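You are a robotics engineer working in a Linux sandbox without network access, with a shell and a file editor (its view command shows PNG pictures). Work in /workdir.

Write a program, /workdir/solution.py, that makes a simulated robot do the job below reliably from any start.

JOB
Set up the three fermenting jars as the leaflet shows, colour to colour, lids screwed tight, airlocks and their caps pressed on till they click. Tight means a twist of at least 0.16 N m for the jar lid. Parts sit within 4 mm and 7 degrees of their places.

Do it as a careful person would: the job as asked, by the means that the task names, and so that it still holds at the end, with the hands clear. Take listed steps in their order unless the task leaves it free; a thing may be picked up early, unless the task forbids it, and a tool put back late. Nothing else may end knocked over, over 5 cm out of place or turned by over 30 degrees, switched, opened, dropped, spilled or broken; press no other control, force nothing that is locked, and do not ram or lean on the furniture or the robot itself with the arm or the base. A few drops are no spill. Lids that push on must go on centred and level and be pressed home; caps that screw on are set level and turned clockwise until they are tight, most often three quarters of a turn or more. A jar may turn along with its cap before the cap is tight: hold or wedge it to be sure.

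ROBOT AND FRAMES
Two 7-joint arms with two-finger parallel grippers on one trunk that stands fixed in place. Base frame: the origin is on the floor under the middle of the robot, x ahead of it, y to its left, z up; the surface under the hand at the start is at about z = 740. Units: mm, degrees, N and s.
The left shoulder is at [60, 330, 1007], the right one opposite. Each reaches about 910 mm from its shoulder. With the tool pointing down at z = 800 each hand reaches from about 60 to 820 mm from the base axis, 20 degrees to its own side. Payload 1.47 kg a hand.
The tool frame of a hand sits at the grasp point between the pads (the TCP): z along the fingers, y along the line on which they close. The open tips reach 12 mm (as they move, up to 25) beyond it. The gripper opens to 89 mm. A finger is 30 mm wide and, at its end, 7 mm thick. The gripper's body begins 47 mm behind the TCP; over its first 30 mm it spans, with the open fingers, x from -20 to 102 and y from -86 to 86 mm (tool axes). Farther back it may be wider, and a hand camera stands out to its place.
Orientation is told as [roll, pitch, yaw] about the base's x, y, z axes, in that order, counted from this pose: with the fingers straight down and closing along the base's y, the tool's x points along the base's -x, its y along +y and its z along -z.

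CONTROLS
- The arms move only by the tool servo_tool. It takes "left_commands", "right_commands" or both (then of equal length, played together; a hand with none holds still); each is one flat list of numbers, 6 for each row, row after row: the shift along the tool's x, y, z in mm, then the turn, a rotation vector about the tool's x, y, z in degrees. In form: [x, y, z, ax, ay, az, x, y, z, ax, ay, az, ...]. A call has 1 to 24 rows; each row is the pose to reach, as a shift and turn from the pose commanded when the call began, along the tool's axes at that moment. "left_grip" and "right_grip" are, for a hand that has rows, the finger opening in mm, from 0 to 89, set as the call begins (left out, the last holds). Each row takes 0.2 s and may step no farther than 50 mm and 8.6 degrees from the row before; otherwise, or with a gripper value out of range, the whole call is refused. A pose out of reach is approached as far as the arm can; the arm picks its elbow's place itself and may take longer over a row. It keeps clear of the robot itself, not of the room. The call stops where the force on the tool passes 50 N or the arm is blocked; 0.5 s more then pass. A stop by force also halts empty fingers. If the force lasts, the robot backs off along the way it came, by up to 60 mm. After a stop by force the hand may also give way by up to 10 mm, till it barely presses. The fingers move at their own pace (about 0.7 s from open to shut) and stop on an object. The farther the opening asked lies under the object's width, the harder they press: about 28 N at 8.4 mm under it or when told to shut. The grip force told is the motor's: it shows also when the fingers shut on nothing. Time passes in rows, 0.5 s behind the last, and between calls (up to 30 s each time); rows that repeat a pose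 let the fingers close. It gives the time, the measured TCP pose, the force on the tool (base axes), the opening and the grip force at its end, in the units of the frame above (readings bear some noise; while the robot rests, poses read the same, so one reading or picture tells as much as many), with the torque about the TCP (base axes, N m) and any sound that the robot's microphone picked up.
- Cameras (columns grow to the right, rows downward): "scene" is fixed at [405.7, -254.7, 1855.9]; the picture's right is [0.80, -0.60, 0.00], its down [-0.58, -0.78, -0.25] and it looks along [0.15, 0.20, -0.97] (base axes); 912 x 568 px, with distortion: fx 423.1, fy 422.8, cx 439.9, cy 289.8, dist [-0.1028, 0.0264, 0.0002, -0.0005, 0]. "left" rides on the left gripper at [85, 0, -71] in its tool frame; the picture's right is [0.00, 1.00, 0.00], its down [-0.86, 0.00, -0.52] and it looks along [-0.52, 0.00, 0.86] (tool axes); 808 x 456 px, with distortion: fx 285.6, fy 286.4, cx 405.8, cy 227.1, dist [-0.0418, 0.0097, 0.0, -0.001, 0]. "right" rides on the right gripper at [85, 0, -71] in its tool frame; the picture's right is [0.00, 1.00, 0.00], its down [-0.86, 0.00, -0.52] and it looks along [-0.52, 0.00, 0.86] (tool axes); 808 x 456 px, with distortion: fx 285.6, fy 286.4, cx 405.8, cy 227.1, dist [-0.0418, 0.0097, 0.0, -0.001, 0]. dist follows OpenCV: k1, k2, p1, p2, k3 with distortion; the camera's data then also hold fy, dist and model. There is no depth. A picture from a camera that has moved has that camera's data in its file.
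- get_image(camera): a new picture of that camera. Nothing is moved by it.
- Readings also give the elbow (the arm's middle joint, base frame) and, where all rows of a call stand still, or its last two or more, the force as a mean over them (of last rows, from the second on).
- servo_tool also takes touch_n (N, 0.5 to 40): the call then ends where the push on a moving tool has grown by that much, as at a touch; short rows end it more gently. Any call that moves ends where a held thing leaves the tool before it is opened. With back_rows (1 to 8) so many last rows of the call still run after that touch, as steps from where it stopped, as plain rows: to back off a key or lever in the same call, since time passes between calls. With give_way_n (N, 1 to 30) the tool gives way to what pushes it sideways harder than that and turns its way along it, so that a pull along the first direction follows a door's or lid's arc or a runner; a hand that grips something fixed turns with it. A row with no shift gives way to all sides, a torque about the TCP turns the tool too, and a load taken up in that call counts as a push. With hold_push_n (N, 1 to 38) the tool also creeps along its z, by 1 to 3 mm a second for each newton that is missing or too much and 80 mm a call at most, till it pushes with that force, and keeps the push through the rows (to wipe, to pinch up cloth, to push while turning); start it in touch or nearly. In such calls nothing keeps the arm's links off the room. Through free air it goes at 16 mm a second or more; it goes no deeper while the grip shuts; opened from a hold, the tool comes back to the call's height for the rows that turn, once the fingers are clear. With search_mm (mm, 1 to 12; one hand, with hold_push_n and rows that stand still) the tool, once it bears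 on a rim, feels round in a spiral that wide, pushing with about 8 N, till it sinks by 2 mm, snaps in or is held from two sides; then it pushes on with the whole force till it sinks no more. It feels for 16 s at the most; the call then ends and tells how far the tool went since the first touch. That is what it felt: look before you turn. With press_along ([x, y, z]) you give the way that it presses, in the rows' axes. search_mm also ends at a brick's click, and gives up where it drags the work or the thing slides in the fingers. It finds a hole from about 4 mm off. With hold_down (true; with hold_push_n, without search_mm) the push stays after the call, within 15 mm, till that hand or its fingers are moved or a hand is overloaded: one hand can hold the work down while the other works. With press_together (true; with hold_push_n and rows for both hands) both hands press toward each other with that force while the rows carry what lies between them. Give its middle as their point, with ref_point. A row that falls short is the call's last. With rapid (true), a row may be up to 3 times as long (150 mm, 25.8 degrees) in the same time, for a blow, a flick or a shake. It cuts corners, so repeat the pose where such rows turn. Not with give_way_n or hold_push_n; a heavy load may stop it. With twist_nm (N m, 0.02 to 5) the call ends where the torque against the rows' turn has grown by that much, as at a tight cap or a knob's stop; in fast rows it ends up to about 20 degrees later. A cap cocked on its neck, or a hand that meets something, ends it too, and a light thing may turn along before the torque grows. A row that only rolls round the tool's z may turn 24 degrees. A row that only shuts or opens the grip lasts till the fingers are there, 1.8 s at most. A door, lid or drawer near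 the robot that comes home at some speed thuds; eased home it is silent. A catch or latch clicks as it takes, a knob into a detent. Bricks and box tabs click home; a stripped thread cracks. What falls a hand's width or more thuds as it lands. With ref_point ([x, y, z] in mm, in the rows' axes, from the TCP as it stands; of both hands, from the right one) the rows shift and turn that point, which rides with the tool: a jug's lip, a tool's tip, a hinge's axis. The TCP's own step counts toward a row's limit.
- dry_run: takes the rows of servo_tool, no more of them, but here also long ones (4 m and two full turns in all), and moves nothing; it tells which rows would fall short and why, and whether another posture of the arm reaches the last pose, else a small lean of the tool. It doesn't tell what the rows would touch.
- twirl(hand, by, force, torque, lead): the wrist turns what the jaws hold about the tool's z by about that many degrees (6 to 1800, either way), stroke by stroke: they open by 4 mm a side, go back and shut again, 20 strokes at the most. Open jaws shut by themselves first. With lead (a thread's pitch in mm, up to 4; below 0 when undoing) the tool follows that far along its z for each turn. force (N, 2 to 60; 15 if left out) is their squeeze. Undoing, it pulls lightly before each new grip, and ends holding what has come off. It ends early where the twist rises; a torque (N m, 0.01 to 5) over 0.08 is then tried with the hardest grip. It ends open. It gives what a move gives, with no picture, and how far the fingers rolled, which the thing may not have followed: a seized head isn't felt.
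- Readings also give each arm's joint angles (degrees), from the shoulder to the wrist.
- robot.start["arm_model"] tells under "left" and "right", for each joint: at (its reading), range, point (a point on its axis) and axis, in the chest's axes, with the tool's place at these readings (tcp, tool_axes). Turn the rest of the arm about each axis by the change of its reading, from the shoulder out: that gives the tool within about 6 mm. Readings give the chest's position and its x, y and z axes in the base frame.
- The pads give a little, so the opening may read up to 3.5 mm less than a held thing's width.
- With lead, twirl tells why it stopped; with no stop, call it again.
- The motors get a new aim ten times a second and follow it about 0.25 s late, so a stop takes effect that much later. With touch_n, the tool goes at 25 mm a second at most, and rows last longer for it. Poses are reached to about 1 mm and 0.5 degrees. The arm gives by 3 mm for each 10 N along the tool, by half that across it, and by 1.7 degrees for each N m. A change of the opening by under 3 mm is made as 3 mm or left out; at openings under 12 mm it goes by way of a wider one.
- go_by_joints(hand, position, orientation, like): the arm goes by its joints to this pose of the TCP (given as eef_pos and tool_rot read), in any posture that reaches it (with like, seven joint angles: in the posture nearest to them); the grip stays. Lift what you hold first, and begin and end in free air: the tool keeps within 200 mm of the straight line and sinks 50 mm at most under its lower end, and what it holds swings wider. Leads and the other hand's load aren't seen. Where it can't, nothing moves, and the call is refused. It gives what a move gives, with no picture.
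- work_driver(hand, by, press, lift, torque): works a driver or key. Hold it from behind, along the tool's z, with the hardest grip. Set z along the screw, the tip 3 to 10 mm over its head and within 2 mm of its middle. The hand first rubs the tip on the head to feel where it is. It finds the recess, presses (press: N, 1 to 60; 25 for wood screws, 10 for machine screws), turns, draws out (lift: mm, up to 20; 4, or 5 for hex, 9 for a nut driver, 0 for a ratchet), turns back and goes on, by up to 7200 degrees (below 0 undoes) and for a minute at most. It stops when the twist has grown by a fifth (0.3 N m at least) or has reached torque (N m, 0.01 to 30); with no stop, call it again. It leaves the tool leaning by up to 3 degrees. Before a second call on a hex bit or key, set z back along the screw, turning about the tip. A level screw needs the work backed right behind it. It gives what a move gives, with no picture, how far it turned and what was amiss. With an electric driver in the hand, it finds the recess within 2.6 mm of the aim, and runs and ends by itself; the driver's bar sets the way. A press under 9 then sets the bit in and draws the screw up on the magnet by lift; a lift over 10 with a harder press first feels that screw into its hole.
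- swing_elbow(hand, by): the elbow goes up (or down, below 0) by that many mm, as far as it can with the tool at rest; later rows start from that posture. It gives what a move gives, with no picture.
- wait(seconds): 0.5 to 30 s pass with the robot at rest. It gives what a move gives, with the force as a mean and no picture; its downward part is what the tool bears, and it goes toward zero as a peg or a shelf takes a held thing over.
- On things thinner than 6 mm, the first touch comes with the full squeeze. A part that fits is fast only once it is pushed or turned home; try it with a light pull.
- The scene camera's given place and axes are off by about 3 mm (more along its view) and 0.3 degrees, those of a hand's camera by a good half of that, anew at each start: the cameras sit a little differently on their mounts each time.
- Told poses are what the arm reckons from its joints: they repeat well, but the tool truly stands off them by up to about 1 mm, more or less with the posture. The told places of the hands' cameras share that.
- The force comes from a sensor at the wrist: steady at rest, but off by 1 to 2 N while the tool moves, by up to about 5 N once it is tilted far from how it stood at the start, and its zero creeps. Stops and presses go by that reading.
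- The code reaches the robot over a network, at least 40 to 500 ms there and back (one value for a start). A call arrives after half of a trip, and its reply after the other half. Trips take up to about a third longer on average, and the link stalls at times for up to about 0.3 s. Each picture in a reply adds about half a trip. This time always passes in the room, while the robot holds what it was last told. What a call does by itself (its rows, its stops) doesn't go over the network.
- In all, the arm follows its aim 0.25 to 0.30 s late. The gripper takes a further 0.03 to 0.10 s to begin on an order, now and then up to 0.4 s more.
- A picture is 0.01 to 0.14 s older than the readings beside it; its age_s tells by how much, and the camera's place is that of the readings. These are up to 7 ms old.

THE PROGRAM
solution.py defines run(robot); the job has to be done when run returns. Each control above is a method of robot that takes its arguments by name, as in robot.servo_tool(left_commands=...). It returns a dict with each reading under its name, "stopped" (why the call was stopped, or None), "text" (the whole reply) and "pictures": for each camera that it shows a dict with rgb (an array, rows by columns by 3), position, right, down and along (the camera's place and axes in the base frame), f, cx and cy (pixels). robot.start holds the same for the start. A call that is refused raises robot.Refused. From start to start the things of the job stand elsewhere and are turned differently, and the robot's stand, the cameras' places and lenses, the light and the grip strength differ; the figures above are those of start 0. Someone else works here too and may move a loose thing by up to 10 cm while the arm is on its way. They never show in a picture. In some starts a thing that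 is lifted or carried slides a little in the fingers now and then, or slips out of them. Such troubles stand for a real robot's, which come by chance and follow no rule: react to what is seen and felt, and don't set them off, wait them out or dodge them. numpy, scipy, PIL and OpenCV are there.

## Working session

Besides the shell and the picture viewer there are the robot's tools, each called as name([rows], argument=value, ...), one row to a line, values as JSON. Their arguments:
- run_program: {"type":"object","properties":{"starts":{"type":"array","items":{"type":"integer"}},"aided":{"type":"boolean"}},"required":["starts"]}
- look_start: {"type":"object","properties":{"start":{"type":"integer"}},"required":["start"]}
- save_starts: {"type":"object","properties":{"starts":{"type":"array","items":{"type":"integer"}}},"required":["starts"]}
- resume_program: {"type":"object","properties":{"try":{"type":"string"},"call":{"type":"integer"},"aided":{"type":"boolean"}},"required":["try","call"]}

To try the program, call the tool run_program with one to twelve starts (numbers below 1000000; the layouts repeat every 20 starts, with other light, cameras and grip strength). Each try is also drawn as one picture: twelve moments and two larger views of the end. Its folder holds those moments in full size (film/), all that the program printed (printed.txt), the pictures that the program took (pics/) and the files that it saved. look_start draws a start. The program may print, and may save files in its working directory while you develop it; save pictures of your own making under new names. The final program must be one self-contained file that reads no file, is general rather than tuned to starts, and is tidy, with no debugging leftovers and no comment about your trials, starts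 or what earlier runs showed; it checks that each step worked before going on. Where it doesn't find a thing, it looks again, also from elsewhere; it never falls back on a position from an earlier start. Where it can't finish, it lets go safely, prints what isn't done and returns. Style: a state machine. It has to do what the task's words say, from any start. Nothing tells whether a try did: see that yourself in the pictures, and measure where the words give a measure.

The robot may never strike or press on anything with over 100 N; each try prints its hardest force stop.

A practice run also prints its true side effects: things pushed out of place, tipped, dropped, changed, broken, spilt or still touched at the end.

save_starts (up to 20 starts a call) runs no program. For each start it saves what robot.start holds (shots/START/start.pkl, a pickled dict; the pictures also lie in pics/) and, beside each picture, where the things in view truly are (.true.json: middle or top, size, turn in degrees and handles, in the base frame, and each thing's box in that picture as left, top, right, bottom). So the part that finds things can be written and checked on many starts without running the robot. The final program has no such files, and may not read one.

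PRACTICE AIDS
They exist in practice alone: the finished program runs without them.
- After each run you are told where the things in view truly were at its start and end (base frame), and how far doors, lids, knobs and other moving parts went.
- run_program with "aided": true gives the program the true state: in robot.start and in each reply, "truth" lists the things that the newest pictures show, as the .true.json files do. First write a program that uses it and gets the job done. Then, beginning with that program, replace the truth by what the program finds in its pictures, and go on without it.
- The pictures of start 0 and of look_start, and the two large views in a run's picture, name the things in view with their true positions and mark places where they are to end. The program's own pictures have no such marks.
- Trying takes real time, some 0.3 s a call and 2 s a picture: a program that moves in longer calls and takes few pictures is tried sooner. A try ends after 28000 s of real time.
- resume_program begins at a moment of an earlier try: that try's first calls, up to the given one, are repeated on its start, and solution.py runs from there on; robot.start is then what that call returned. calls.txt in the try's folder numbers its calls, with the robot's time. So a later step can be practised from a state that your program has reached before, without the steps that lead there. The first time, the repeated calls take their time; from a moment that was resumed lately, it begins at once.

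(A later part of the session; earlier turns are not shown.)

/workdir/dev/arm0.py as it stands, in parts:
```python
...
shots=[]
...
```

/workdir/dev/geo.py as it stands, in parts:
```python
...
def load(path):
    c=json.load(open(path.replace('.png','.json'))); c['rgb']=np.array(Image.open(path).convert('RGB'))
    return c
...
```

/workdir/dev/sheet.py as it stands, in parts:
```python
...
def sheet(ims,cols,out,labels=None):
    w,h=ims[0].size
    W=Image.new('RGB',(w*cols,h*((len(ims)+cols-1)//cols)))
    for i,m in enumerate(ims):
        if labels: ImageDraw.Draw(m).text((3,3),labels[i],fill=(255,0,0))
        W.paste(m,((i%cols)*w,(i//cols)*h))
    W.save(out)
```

```bash
cd /workdir; ls; ls src dev runs; cat src/a_base.py; cat dev/arm0.py
```

```text
dev
dump.py
pics
runs
shots
solution.py
src
start0
dev:
arm0.py
geo.py
sheet.py
xlib.py

runs:
002_start5
003_start5
004_start0
005_start0
006_start0
007_start0
008_start0
009_start0
010_start0
010_start1
010_start2
010_start3
010_start4
010_start5
010_start6
010_start7
010_start8
010_start9

src:
a_base.py
"""Sets up three fermenting jars as the leaflet shows.

The job is a state machine (class Job). It surveys the table with the hand cameras, calibrates
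them on what it has found, and works through the leaflet: jars, weights, lids, airlock cups,
bells, caps, slate and tamper. Each part is looked at, picked, checked in the hand, fitted and
checked in its place. Parts that no single grip can take to their place are first set down nearer.

Units are mm, degrees and N. Poses are 4 x 4 matrices in the base frame.
"""
import itertools
from collections import namedtuple

import cv2
import numpy as np
from scipy.spatial.transform import Rotation

TABLE = 740.0
UP = np.array([0.0, 0.0, 1.0])
TOOL_DOWN = np.diag([-1.0, 1.0, -1.0])


class Trouble(Exception):
    """A step did not go as planned."""


# ---------------------------------------------------------------- geometry

def turn(vector):
    return Rotation.from_rotvec(np.asarray(vector, float), degrees=True).as_matrix()


def turn_vector(matrix):
    return Rotation.from_matrix(matrix).as_rotvec(degrees=True)


def pose(place=(0, 0, 0), axes=None):
    result = np.eye(4)
    result[:3, 3] = place
    if axes is not None:
        result[:3, :3] = axes
    return result


def upright(place, yaw=0.0):
    return pose(place, turn(UP * yaw))


def inverse(frame):
    return pose(-frame[:3, :3].T @ frame[:3, 3], frame[:3, :3].T)


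def apply(frame, points):
    return np.asarray(points, float) @ frame[:3, :3].T + frame[:3, 3]


def shifted(frame, by):
    return pose(frame[:3, 3] + by, frame[:3, :3])


def nudged(frame, step):
    """The frame after a shift and a turn (six numbers) along its own axes."""
    return frame @ pose(step[:3], turn(step[3:]))


def step_between(start, end):
    change = inverse(start) @ end
    return np.r_[change[:3, 3], turn_vector(change[:3, :3])]


def norm(vectors):
    return np.linalg.norm(vectors, axis=-1)


def unit(vectors):
    return vectors / np.maximum(norm(vectors), 1e-9)[..., None]


def wrap(angle, period=360.0):
    return (angle + period / 2) % period - period / 2


def heading(vector):
    return np.degrees(np.arctan2(vector[..., 1], vector[..., 0]))


def towards(angle):
    return np.array([np.cos(np.radians(angle)), np.sin(np.radians(angle)), 0.0])


def angle_between(first, second):
    return np.degrees(np.arccos(np.clip(np.sum(unit(first) * unit(second), -1), -1, 1)))


def swing(start, end):
    """The smallest turn that takes one direction to another, as a rotation vector."""
    return unit(np.cross(start, end)) * angle_between(start, end)


def tool_axes(yaw, lean=(0, 0, 0)):
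    return turn(lean) @ turn(UP * yaw) @ TOOL_DOWN


def yaw_and_lean(axes):
    lean = swing(-UP, axes[:, 2])
    return heading(-(turn(-lean) @ axes)[:, 0]), lean
class Arm:
    def __init__(self, robot, side):
        self.robot, self.side = robot, side
        self.sign = 1 if side == "left" else -1
        self.shoulder = np.array([60.0, 330.0 * self.sign, 1007.0])
        self.read(robot.start)
        self.aim = self.at
    def read(self, reply):
        side = self.side
        axes = Rotation.from_euler("xyz", reply[side + "_tool_rot"], degrees=True).as_matrix()
        self.at = pose(reply[side + "_eef_pos"], axes @ TOOL_DOWN)
        self.joints = reply[side + "_joint angles"]; self.opening=reply[side+"_opening"]; self.reply=reply
    def bearing(self, f):
        return heading(f[:3, 3] - 247 * f[:3, 2] - self.shoulder)
    def move(self, goal):
        y0,l0=yaw_and_lean(self.aim[:3,:3]); y1,l1=yaw_and_lean(goal[:3,:3])
        j=self.sign*self.joints[6]; b0,b1=self.bearing(self.aim),self.bearing(goal)
        dy=wrap(y1-b1-180)+b1-(j+wrap(y0-b0-180-j))-b0
        d=goal[:3,3]-self.aim[:3,3]
        n=int(max(1,np.ceil(norm(d)/45),np.ceil(np.hypot(dy,norm(l1-l0))/8.3)))
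        P=[pose(self.aim[:3,3]+d*u,tool_axes(y0+dy*u,l0+(l1-l0)*u)) for u in np.arange(1,n+1)/n]
        while P:
            c,P=P[:20],P[20:]
            rows=[step_between(self.aim,q) for q in c+[c[-1]]*(0 if P else 2)]
            r=self.robot.servo_tool(**{self.side+'_commands':np.concatenate(rows).tolist()})
            self.read(r); self.aim=c[-1]
            if r['stopped'] or norm(self.at[:3,3]-self.aim[:3,3])>5:
                print('MISS',self.side,goal[:3,3],self.at[:3,3],r['text'][-300:]); self.aim=self.at; break
shots=[]
def shot(a,tag):
    p=a.robot.get_image(camera=a.side)['pictures'][a.side]
    shots.append(dict(tag=tag,side=a.side,opening=a.opening,at=a.at,pic=dict(p),joints=a.joints,elbow=a.reply[a.side+'_elbow']))
def run(robot):
    import pickle
    L,R=Arm(robot,'left'),Arm(robot,'right')
    for a in (L,R): shots.append(dict(tag='start',side=a.side,opening=a.opening,at=a.at,pic=dict(robot.start['pictures'][a.side])))
    st=[t for t in robot.start['truth'] if t['name']=='jar stand'][0]
    def park(a): a.move(pose([330,380*a.sign,1000],tool_axes(180)))
    park(R)
    for a in (L,R):
        s=a.sign
        for x,y,yaw in ((680,330 if s>0 else 430,90),(620,80,90),(600,50,270),(680,330 if s>0 else 450,270),(450,250 if s>0 else 330,180)):
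            a.move(pose([x,y*s,1000],tool_axes(yaw*s))); shot(a,'survey')
        c=np.array(st['centre'],float); c[2]=900
        d=c-a.shoulder; d[2]=0
        if norm(d)>660: c=c-unit(d)*(norm(d)-660)
        a.move(shifted(pose(c,tool_axes(180)),[0,0,60]))
        b=heading(d)
        for psi in (-120,0,120):
            a.move(pose(c,tool_axes(b+180+psi))); shot(a,'close')
        a.move(shifted(a.aim,[0,0,60])); park(a)
    pickle.dump(dict(shots=shots,truth=robot.start['truth']),open('shots.pkl','wb'))
```

```bash
cd /workdir; cat dev/geo.py dev/sheet.py dump.py; cat dev/xlib.py
```

```text
import numpy as np, cv2, json, pickle
from PIL import Image
def load(path):
    c=json.load(open(path.replace('.png','.json'))); c['rgb']=np.array(Image.open(path).convert('RGB'))
    return c
def K(c): return np.array([[c['f'],0,c['cx']],[0,c['fy'],c['cy']],[0,0,1.]])
def Rc(c): return np.array([c['right'],c['down'],c['along']],float)
def ray(c,uv):
    uv=np.array(uv,float).reshape(-1,1,2)
    n=cv2.undistortPointsIter(uv,K(c),np.array(c['dist'],float),None,None,(3,30,1e-9)).reshape(-1,2)
    d=np.c_[n,np.ones(len(n))]@Rc(c)
    return d
def onz(c,uv,z):
    d=ray(c,uv); p=np.array(c['position'])
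    return p+d*((z-p[2])/d[:,2:3])
def proj(c,P):
    P=np.array(P,float); q=(P-np.array(c['position']))@Rc(c).T
    x=q[...,0]/q[...,2]; y=q[...,1]/q[...,2]; k1,k2,p1,p2,k3=c['dist']; r=x*x+y*y
    s=1+k1*r+k2*r*r+k3*r**3
    return np.stack([c['f']*(x*s+2*p1*x*y+p2*(r+2*x*x))+c['cx'],c['fy']*(y*s+p1*(r+2*y*y)+2*p2*x*y)+c['cy']],-1)
def tri(*obs):
    A=np.zeros((3,3));b=np.zeros(3)
    for c,uv in obs:
        d=ray(c,uv)[0]; d/=np.linalg.norm(d); M=np.eye(3)-np.outer(d,d); A+=M; b+=M@np.array(c['position'])
    return np.linalg.solve(A,b)
def pk(run,n):
    import glob
    return pickle.load(open(glob.glob(f'/workdir/runs/{run:03d}_*/x_{n}.pkl')[0],'rb'))['pic']
def rect(c,o,ex,ey,xr,yr,s=4,grid=10,gain=1.3):
    xs=np.arange(xr[0],xr[1],1/s); ys=np.arange(yr[1],yr[0],-1/s)
    P=np.array(o,float)+xs[None,:,None]*np.array(ex,float)+ys[:,None,None]*np.array(ey,float)
    uv=proj(c,P).astype(np.float32)
    im=cv2.remap(c['rgb'],uv[...,0],uv[...,1],cv2.INTER_CUBIC)
    im=np.clip(im*gain,0,255).astype(np.uint8)
    if grid:
        for x in range(int(np.ceil(xr[0]/grid))*grid,int(xr[1]),grid):
            u=int(round((x-xr[0])*s)); im[::4,u]=(0,255,255)
            cv2.putText(im,str(x),(u-8,10),0,0.33,(255,255,255),1)
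        for y in range(int(np.floor(yr[0]/grid+1))*grid,int(yr[1]),grid):
            v=int(round((yr[1]-y)*s)); im[v,::4]=(0,255,255)
            cv2.putText(im,str(y),(0,v+3),0,0.33,(255,255,255),1)
    return im
def side(c,o,xr,zr,s=8,grid=5,**k):
    d=np.array(o,float)-np.array(c['position']); d[2]=0; d/=np.linalg.norm(d)
    return rect(c,o,[d[1],-d[0],0],[0,0,1],xr,zr,s,grid,**k)
def cat(ims,out,axis=1):
    if axis==1:
        h=max(i.shape[0] for i in ims); ims=[np.pad(i,((0,h-i.shape[0]),(0,4),(0,0))) for i in ims]
    else:
        w=max(i.shape[1] for i in ims); ims=[np.pad(i,((0,4),(0,w-i.shape[1]),(0,0))) for i in ims]
    r=np.concatenate(ims,axis)
    if out: Image.fromarray(r).save(out)
    return r
import sys,pickle,numpy as np
from PIL import Image,ImageDraw
def sheet(ims,cols,out,labels=None):
    w,h=ims[0].size
    W=Image.new('RGB',(w*cols,h*((len(ims)+cols-1)//cols)))
    for i,m in enumerate(ims):
        if labels: ImageDraw.Draw(m).text((3,3),labels[i],fill=(255,0,0))
        W.paste(m,((i%cols)*w,(i//cols)*h))
    W.save(out)
import json,sys,pickle
for s in map(int,sys.argv[1:]):
    seen={}
    for c in ('scene','left','right'):
        for t in json.load(open(f'shots/{s}/pics/000_{c}.true.json'))['things']:
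            seen[(t['name'],tuple(t['centre']))]=t
    d=pickle.load(open(f'shots/{s}/start.pkl','rb'))
    print('==',s,d['left_eef_pos'],d['right_eef_pos'],d['chest position'],d['pictures']['scene']['position'])
    for k in sorted(seen):
        t=seen[k]; print('  ',t['name'],t['centre'],t['size'],t['yaw'],t['tilt'],t['foot_top_z'],{a:b for a,b in t.items() if a not in('name','centre','size','yaw','tilt','foot_top_z','box')} or '')
import numpy as np, cv2, pickle, time, json
from scipy.spatial.transform import Rotation as Rot
R0=np.diag([-1.,1,-1])
SH={'left':np.array([60,330,1007.]),'right':np.array([60,-330,1007.])}
def rpy(r,p,y): return Rot.from_euler('xyz',[r,p,y],degrees=True).as_matrix()@R0
def to_rpy(R): return Rot.from_matrix(R@R0).as_euler('xyz',degrees=True)
def wrap(a,m=360): return (a+m/2)%m-m/2
def join(tilt,yaw): return Rot.from_rotvec([tilt[0],tilt[1],0],degrees=True).as_matrix()@rpy(0,0,yaw)
def split(R):
    z=R[:,2]; ax=np.cross([0,0,-1.],z); s=np.linalg.norm(ax)
    t=ax/max(s,1e-9)*np.degrees(np.arctan2(s,-z[2]))
    M=Rot.from_rotvec(-t,degrees=True).as_matrix()@R@R0
    return t[:2],np.degrees(np.arctan2(M[1,0],M[0,0]))
def az(h,p,R):
    w=p-247*R[:,2]-SH[h]; return np.degrees(np.arctan2(w[1],w[0]))
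CAM=np.array([85,0,-71.]); ALONG=np.array([-0.5166,0,0.8563])
def viewpose(target,dist,elev,yaw):
    R=rpy(0,-(90-elev-31.1),yaw)
    c=np.array(target,float)-dist*(R@ALONG)
    return c-R@CAM,R
class X:
    def __init__(s,robot):
        s.r=robot; s.last=robot.start; s.n=0
        if 'left_eef_pos' not in s.last: s.last=robot.wait(seconds=0.5)
    def pose(s,h):
        return np.array(s.last[h+'_eef_pos'],float), rpy(*s.last[h+'_tool_rot'])
    def say(s,h,tag):
        L=s.last
        extra=[l for l in L['text'].split('\n') if not l.startswith(('clock','left_','right_','chest','left joints','right joints'))]
        print(f"{L['clock']:.0f}",tag,h[0],L[h+'_eef_pos'],L[h+'_tool_rot'],'F',L[h+'_wrist_force'],'M',L[h+'_moment'],'o',L[h+'_opening'],L[h+'_finger_force'],'j',[int(v) for v in L[h+'_joint angles']],extra or '')
    def rows(s,h,rows,grip=None,tag='rows',**kw):
        a={h+'_commands':[float(v) for v in np.concatenate(rows)]}
        if grip is not None: a[h+'_grip']=grip
        s.last=s.r.servo_tool(**a,**kw)
        if tag: s.say(h,tag)
        return s.last
    def move(s,h,p,R=None,grip=None,step=40,astep=8,hold=2,**kw):
        p=np.array(p,float); p0,Ra=s.pose(h)
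        if R is None: R=Ra
        t0,y0=split(Ra); t1,y1=split(R)
        j7=s.last[h+'_joint angles'][6]*(1 if h=='left' else -1)
        ps0=j7+wrap(y0-az(h,p0,Ra)-180-j7); ps1=wrap(y1-az(h,p,R)-180)
        dy=ps1+az(h,p,R)-ps0-az(h,p0,Ra)
        if abs(wrap(dy))<25: dy=wrap(dy)
        n=int(max(1,np.ceil(np.linalg.norm(p-p0)/step),np.ceil(np.hypot(dy,np.linalg.norm(t1-t0))/astep)))
        P=[(p0+(p-p0)*u,join(t0+(t1-t0)*u,y0+dy*u)) for u in np.arange(1,n+1)/n]
        while P:
            pa,Ra=s.pose(h); c,P=P[:20],P[20:]
            rows=[np.r_[Ra.T@(q-pa),Rot.from_matrix(Ra.T@Q).as_rotvec(degrees=True)] for q,Q in c]
            rows+=[rows[-1]]*(hold if not P else 1)
            s.rows(h,rows,grip,None,**kw)
            if s.last['stopped']: break
        s.say(h,'move' if np.linalg.norm(s.pose(h)[0]-p)<2 else f'MISS {p.round(0)}')
        return s.last
    def by(s,h,d,**kw): return s.move(h,s.pose(h)[0]+d,**kw)
    def grip(s,h,w): return s.rows(h,[np.zeros(6)]*2,w,'grip')
    def shot(s,c,name=None):
        r=s.r.get_image(camera=c)
        p=r['pictures'][c]
        name=name or f'{c}{s.n}'; s.n+=1
        pickle.dump({'pic':dict(p),'truth':r.get('truth'),'read':{k:v for k,v in s.last.items() if k not in('pictures','truth')}},open(f'x_{name}.pkl','wb'))
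        return p
def tip(w): return 25.2-55+np.sqrt(55**2-((w-17)/2)**2)
_a=np.radians(-99); EX=np.array([np.cos(_a),np.sin(_a)]); EY=np.array([-np.sin(_a),np.cos(_a)])
def sp(x,z,y=4): return np.r_[np.array([620.4,-50])+x*EX+y*EY,z]
def fine(x,h,p,R):
    x.move(h,p,R)
    for i in range(2):
        q,Q=x.pose(h)
        if np.linalg.norm(q-p)<0.35: break
        x.move(h,p,R)
def pick(x,h,name,xy,ztip,w,yaw,zs=930):
    R=rpy(0,0,yaw); p=np.r_[xy,ztip+tip(w)]
    x.move(h,[*xy,zs],R,grip=min(89,w+22)); x.move(h,p+[0,0,60],R); x.shot(h,name+'_pre')
    x.move(h,p,R,step=20); x.grip(h,max(0,w-10)); x.shot(h,name+'_gripped'); x.move(h,[*xy,zs],R); x.shot(h,name+'_held')
    return p[2]-740
def down(x,h,d,f=4,**k):
    x.by(h,[0,0,-d],touch_n=f,step=3,hold=0,**k)
```

View /workdir/start0/pics/000_scene.png

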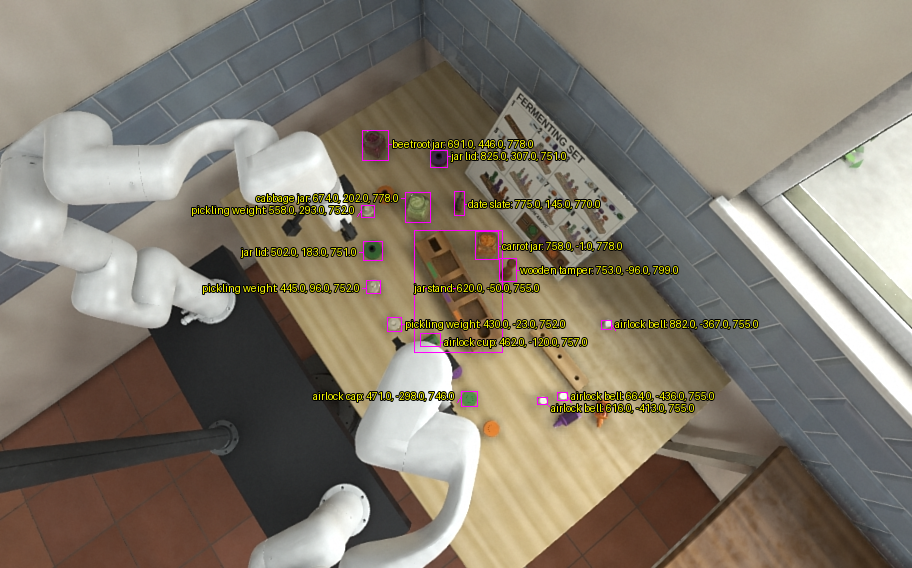

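```bash
cd /workdir; cat > /tmp/a.py <<'E'
import pickle,sys,numpy as np
sys.path.insert(0,'dev')
from sheet import sheet
from PIL import Image
for s in (2,5,6,0):
    d=pickle.load(open(f'runs/010_start{s}/shots.pkl','rb'))
    print('==',s)
    for q in d['shots']:
        if 'joints' in q: print(q['tag'],q['side'],q['at'][:3,3].round(),np.round(q['joints']),np.round(q['elbow']))
d=pickle.load(open(f'runs/010_start0/shots.pkl','rb'))
print(d['shots'][2]['pic'].keys())
ims=[Image.fromarray(q['pic']['rgb']) for q in d['shots'] if q['tag']=='survey']
sheet(ims[:6],2,'/tmp/s.png')
E
python /tmp/a.py; grep -h MISS runs/010*/printed.txt | cut -c1-400; python -c "
import pickle;d=pickle.load(open('shots/0/start.pkl','rb'));print(d['arm_model'])"
```

```text
== 2
survey left [ 680.  330. 1000.] [ 18.  32. -26.  70.  14.  80. -98.] [ 254.  293. 1230.]
survey left [ 620.   80. 1000.] [ 39.  30. -22.  73.  11.  79. -72.] [ 218.  227. 1237.]
survey left [ 600.   50. 1000.] [ 62.  37. -52.  74.  28.  83. 102.] [ 192.  172. 1222.]
survey left [ 680.  330. 1000.] [ 33.  40. -54.  69.  31.  85.  74.] [ 263.  250. 1210.]
survey left [ 450.  250. 1000.] [ 63. -22. -45. 126. -17.  70.  26.] [  59.  415. 1292.]
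close left [ 549. -113.  899.] [  46.   42.   -6.   68.    4.   70. -122.] [ 228.  164. 1189.]
close left [ 549. -113.  900.] [ 59.  45. -27.  67.  20.  72. -10.] [ 205.  137. 1182.]
close left [ 548. -113.  900.] [ 69.  51. -48.  66.  36.  77. 103.] [ 185.  110. 1163.]
survey right [ 681. -431. 1000.] [  12.   37.  -35.   65.   21.   84. -110.] [ 273. -315. 1215.]
survey right [ 621.  -81. 1001.] [ 44.  32. -30.  72.  16.  80. -74.] [ 216. -214. 1233.]
survey right [ 600.  -51. 1001.] [ 65.  40. -60.  73.  34.  85.  99.] [ 189. -159. 1214.]
survey right [ 680. -451.  999.] [ 20.  45. -56.  64.  36.  88.  62.] [ 288. -293. 1195.]
survey right [ 450. -330. 1000.] [ 60. -28. -51. 128. -23.  73.  20.] [  41. -447. 1280.]
close right [ 582. -142.  900.] [ 74.  41. -69. 100.  41.  69.  94.] [ 162. -145. 1217.]
close right [ 582. -142.  900.] [ 61.  28. -49. 102.  24.  61. -16.] [ 175. -202. 1250.]
close right [ 581. -142.  901.] [  45.   22.  -28.  103.   12.   58. -128.] [ 185. -241. 1262.]
== 5
survey left [680. 330. 999.] [ 18.  33. -27.  70.  14.  81. -98.] [ 256.  292. 1228.]
survey left [ 620.   80. 1000.] [ 39.  30. -21.  72.  11.  80. -72.] [ 220.  226. 1235.]
survey left [ 600.   50. 1000.] [ 62.  36. -52.  74.  28.  82. 102.] [ 191.  173. 1223.]
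survey left [ 680.  330. 1000.] [ 33.  40. -54.  69.  32.  85.  74.] [ 262.  250. 1211.]
survey left [ 450.  250. 1000.] [ 64. -22. -46. 126. -17.  71.  26.] [  61.  416. 1292.]
close left [ 525. -138.  900.] [  48.   42.   -4.   68.    3.   70. -121.] [ 221.  158. 1189.]
close left [ 525. -138.  900.] [ 61.  44. -26.  68.  19.  72.  -9.] [ 196.  132. 1183.]
close left [ 525. -138.  900.] [ 71.  51. -46.  66.  35.  77. 104.] [ 175.  105. 1164.]
survey right [ 681. -427. 1000.] [  14.   37.  -37.   66.   21.   83. -110.] [ 272. -310. 1215.]
survey right [ 618.  -78. 1001.] [ 45.  31. -31.  73.  16.  80. -75.] [ 214. -213. 1233.]
survey right [ 598.  -48. 1001.] [ 67.  41. -63.  74.  36.  85.  98.] [ 185. -154. 1211.]
survey right [ 680. -447. 1001.] [ 21.  46. -59.  64.  38.  89.  61.] [ 289. -289. 1193.]
survey right [ 450. -329. 1000.] [ 64. -31. -54. 127. -26.  74.  22.] [  44. -460. 1274.]
close right [ 578. -191.  900.] [ 76.  43. -76. 104.  45.  70.  90.] [ 161. -140. 1213.]
close right [ 579. -191.  901.] [ 64.  27. -56. 106.  25.  60. -17.] [ 169. -208. 1256.]
close right [ 578. -191.  901.] [  46.   19.  -34.  107.   13.   57. -129.] [ 177. -252. 1269.]
== 6
survey left [ 680.  329. 1000.] [ 18.  33. -27.  70.  14.  81. -98.] [ 255.  292. 1228.]
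survey left [ 620.   79. 1000.] [ 40.  30. -22.  73.  11.  79. -72.] [ 218.  225. 1236.]
survey left [ 600.   50. 1000.] [ 62.  37. -53.  74.  29.  83. 101.] [ 191.  171. 1222.]
survey left [ 679.  330. 1000.] [ 32.  40. -53.  69.  31.  85.  74.] [ 262.  252. 1211.]
survey left [ 450.  250. 1000.] [ 64. -23. -46. 127. -17.  70.  26.] [  59.  419. 1291.]
close left [ 475. -140.  899.] [  52.   34.   -4.   81.    3.   65. -122.] [ 192.  169. 1220.]
close left [ 475. -140.  900.] [ 66.  36. -24.  81.  15.  66.  -9.] [ 166.  146. 1215.]
close left [ 475. -140.  899.] [ 79.  43. -45.  79.  30.  71. 103.] [ 139.  115. 1197.]
survey right [ 681. -430. 1002.] [  18.   39.  -46.   66.   27.   85. -113.] [ 275. -299. 1210.]
survey right [ 619.  -79. 1001.] [ 54.  35. -46.  72.  25.  82. -79.] [ 207. -190. 1225.]
survey right [ 599.  -49. 1001.] [ 70.  48. -74.  73.  45.  89.  94.] [ 184. -133. 1193.]
survey right [ 680. -449. 1002.] [ 24.  50. -67.  63.  45.  92.  58.] [ 295. -278. 1182.]
survey right [ 450. -329. 1001.] [ 114.   33. -125.  127.   28.   75.  -24.] [  45. -192. 1270.]
close right [ 475. -140.  901.] [104.  56. -97. 122.  57.  77.  79.] [  52.  -86. 1177.]
close right [ 475. -140.  900.] [107.  30. -90. 124.  35.  60. -26.] [  67. -173. 1260.]
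close right [ 475. -140.  901.] [  95.    6.  -72.  126.    7.   52. -126.] [ 105. -278. 1297.]
== 0
survey left [ 680.  330. 1000.] [ 19.  33. -28.  70.  15.  81. -98.] [ 255.  290. 1228.]
survey left [ 620.   80. 1000.] [ 40.  30. -24.  73.  12.  79. -73.] [ 218.  223. 1235.]
survey left [ 600.   50. 1000.] [ 63.  38. -55.  74.  30.  83. 101.] [ 191.  168. 1220.]
survey left [ 680.  330. 1000.] [ 34.  41. -56.  69.  33.  85.  73.] [ 263.  247. 1208.]
survey left [ 450.  250. 1000.] [ 66. -24. -48. 126. -18.  70.  27.] [  62.  423. 1290.]
close left [606. -40. 900.] [  42.   43.  -13.   67.    9.   71. -125.] [ 243.  179. 1187.]
close left [606. -40. 900.] [ 55.  47. -35.  66.  26.  74. -12.] [ 225.  148. 1175.]
close left [606. -41. 900.] [ 64.  54. -53.  66.  41.  79. 101.] [ 211.  121. 1156.]
survey right [ 680. -430. 1000.] [  12.   36.  -34.   66.   20.   83. -109.] [ 270. -315. 1217.]
survey right [ 620.  -80. 1000.] [ 44.  31. -30.  73.  15.  80. -74.] [ 215. -215. 1233.]
survey right [ 600.  -50. 1000.] [ 65.  40. -60.  73.  34.  85.  99.] [ 189. -159. 1214.]
survey right [ 680. -451. 1000.] [ 21.  46. -58.  63.  38.  89.  61.] [ 290. -291. 1192.]
survey right [ 450. -330. 1000.] [ 62. -30. -52. 127. -24.  73.  22.] [  42. -454. 1277.]
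close right [620. -51. 900.] [ 65.  50. -61.  78.  44.  76.  97.] [ 202. -129. 1175.]
close right [620. -51. 900.] [ 56.  41. -42.  80.  28.  69. -15.] [ 214. -166. 1202.]
close right [620. -50. 900.] [  41.   35.  -20.   81.   12.   66. -127.] [ 230. -205. 1217.]
dict_keys(['position', 'right', 'down', 'along', 'f', 'cx', 'cy', 'fy', 'dist', 'model', 'age_s', 'rgb'])
MISS left [ 330.  380. 1000.] [352.8 329.  994.3] orearm leant on something, up to 37 N
MISS left [ 330.  380. 1000.] [347.6 328.4 995.9]  to 76 N
MISS left [ 330.  380. 1000.] [348.5 315.  995.1] N
{'left': {'at': [37.79, -9.99, -17.66, 122.84, -3.15, 66.75, -158.34], 'range': [[-175.0, 175.0], [-116.0, 118.0], [-175.0, 175.0], [-3.0, 181.0], [-175.0, 175.0], [-95.0, 178.0], [-175.0, 175.0]], 'point': [[60.0, 330.0, 0.0], [60.0, 330.0, 0.0], [19.8, 361.1, 288.6], [68.5, 343.5, 297.2], [390.9, 220.1, 232.9], [390.9, 220.1, 232.9], [461.5, 191.9, 135.9]], 'axis': [[0.0, 0.0, -1.0], [0.6128, 0.7902, 0.0], [0.1371, -0.1063, -0.9848], [0.3478, 0.9361, -0.0526], [-0.8536, 0.3394, 0.3953], [0.3686, 0.9296, -0.0021], [0.0012, 0.0018, 1.0]], 'slides': [False, False, False, False, False, False, False], 'tcp': [461.3, 191.7, -13.9], 'tool_axes': [[-1.0, -0.0005, 0.0012], [-0.0005, 1.0, -0.0018], [-0.0012, -0.0018, -1.0]]}, 'right': {'at': [80.19, -34.47, -44.54, 116.02, -23.44, 90.07, -138.84], 'range': [[-175.0, 175.0], [-116.0, 118.0], [-175.0, 175.0], [-3.0, 181.0], [-175.0, 175.0], [-95.0, 178.0], [-175.0, 175.0]], 'point': [[60.0, -330.0, 0.0], [60.0, -330.0, 0.0], [31.7, -493.4, 241.5], [73.3, -469.3, 262.7], [351.5, -267.4, 334.2], [351.5, -267.4, 334.2], [408.8, -217.5, 237.2]], 'axis': [[0.0, 0.0, 1.0], [-0.9854, 0.1705, 0.0], [-0.0965, -0.5578, 0.8244], [-0.6037, 0.6913, 0.3971], [0.7535, 0.6575, 0.0009], [-0.6575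, 0.7535, -0.0007], [0.0003, -0.0007, -1.0]], 'slides': [False, False, False, False, False, False, False], 'tcp': [408.9, -217.6, 87.4], 'tool_axes': [[-1.0, 0.0008, -0.0003], [0.0009, 1.0, -0.0007], [0.0003, -0.0007, -1.0]]}}
```

View /tmp/s.png

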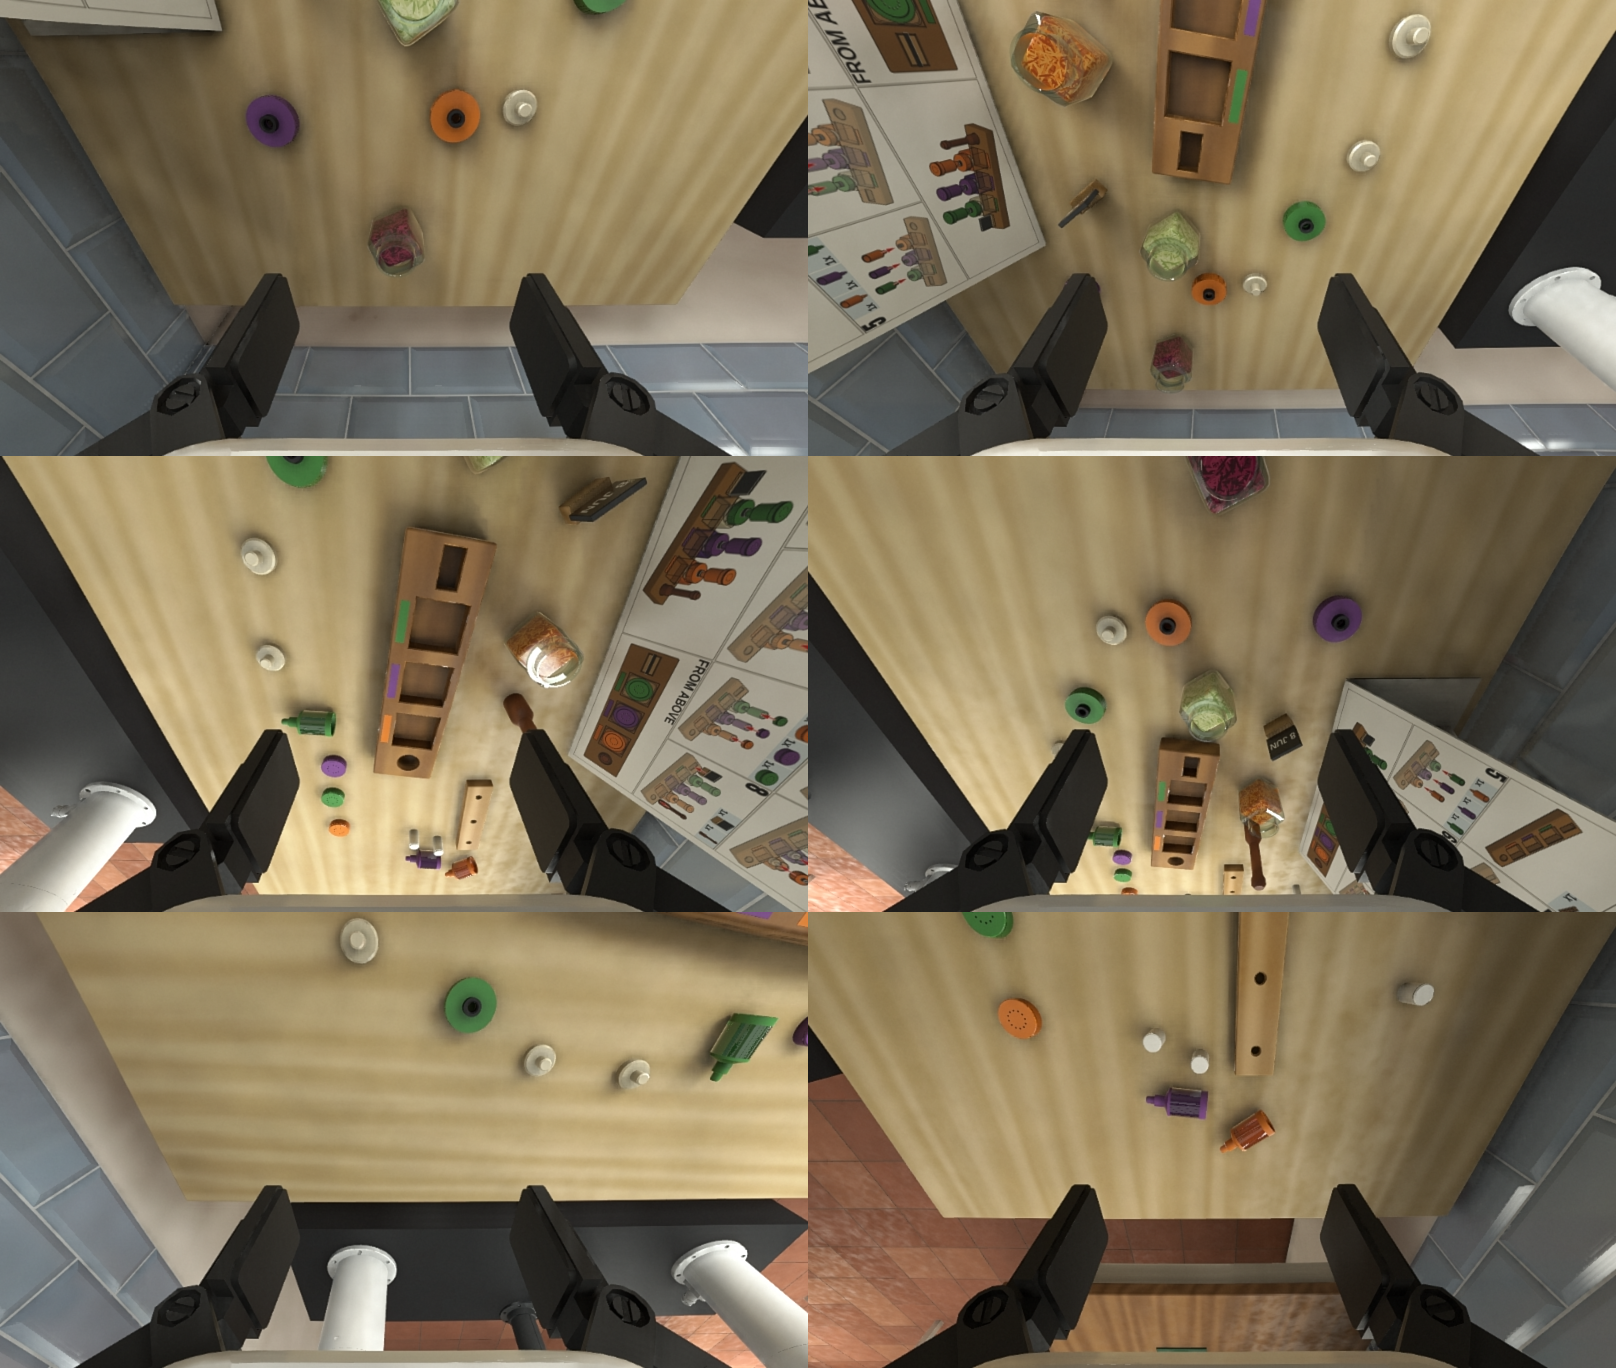

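```bash
cd /workdir; ls runs/010_start6 runs/010_start6/film; cat runs/010_start6/printed.txt | cut -c1-700; cat runs/010_start6/calls.txt | cut -c1-200 | head -40; cat > /tmp/a.py <<'E'
import sys,glob
sys.path.insert(0,'dev')
from sheet import sheet
from PIL import Image
f=sorted(glob.glob('runs/010_start6/film/*'))
sheet([Image.open(x).convert('RGB').resize((600,450)) for x in f[4:8]],2,'/tmp/s.png')
E
python /tmp/a.py
```

```text
runs/010_start6:
calls.txt
film
film.png
pics
printed.txt
shots.pkl
solution.py

runs/010_start6/film:
00_0s.png
01_6s.png
02_18s.png
03_26s.png
04_35s.png
05_41s.png
06_55s.png
07_63s.png
08_69s.png
09_75s.png
10_90s.png
11_95s.png
MISS left [ 330.  380. 1000.] [348.5 315.  995.1] N
chest position: [0.1, -0.0, 1007.1]
chest axes: [[1.0, 0.0, -0.0001], [0.0, 1.0, 0.0], [0.0001, 0.0, 1.0]]
hardest press of base, trunk or arm so far: 101 N
stops so far: 1
stopped in row 13 (left hand): the arm was blocked (forearm on something outside); the commanded pose is now the measured one
1 4.7 s servo_tool
2 6.3 s servo_tool
3 9.7 s servo_tool
4 10.0 s get_image
5 12.5 s servo_tool
6 12.8 s get_image
7 17.7 s servo_tool
8 19.3 s servo_tool
9 19.6 s get_image
10 22.3 s servo_tool
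11 22.6 s get_image
12 26.1 s servo_tool
13 26.3 s get_image
14 29.5 s servo_tool
15 34.6 s servo_tool
16 36.1 s servo_tool
17 36.4 s get_image
18 40.7 s servo_tool
19 41.0 s get_image
20 45.3 s servo_tool
21 45.6 s get_image
22 47.3 s servo_tool
23 51.7 s servo_tool
24 55.1 s servo_tool
25 55.4 s get_image
26 58.3 s servo_tool
27 58.6 s get_image
28 63.5 s servo_tool
29 65.1 s servo_tool
30 65.4 s get_image
31 68.7 s servo_tool
32 68.9 s get_image
33 72.5 s servo_tool
34 72.7 s get_image
35 75.0 s servo_tool
36 78.6 s servo_tool
37 78.9 s get_image
38 83.2 s servo_tool
39 83.5 s get_image
40 87.8 s servo_tool
```

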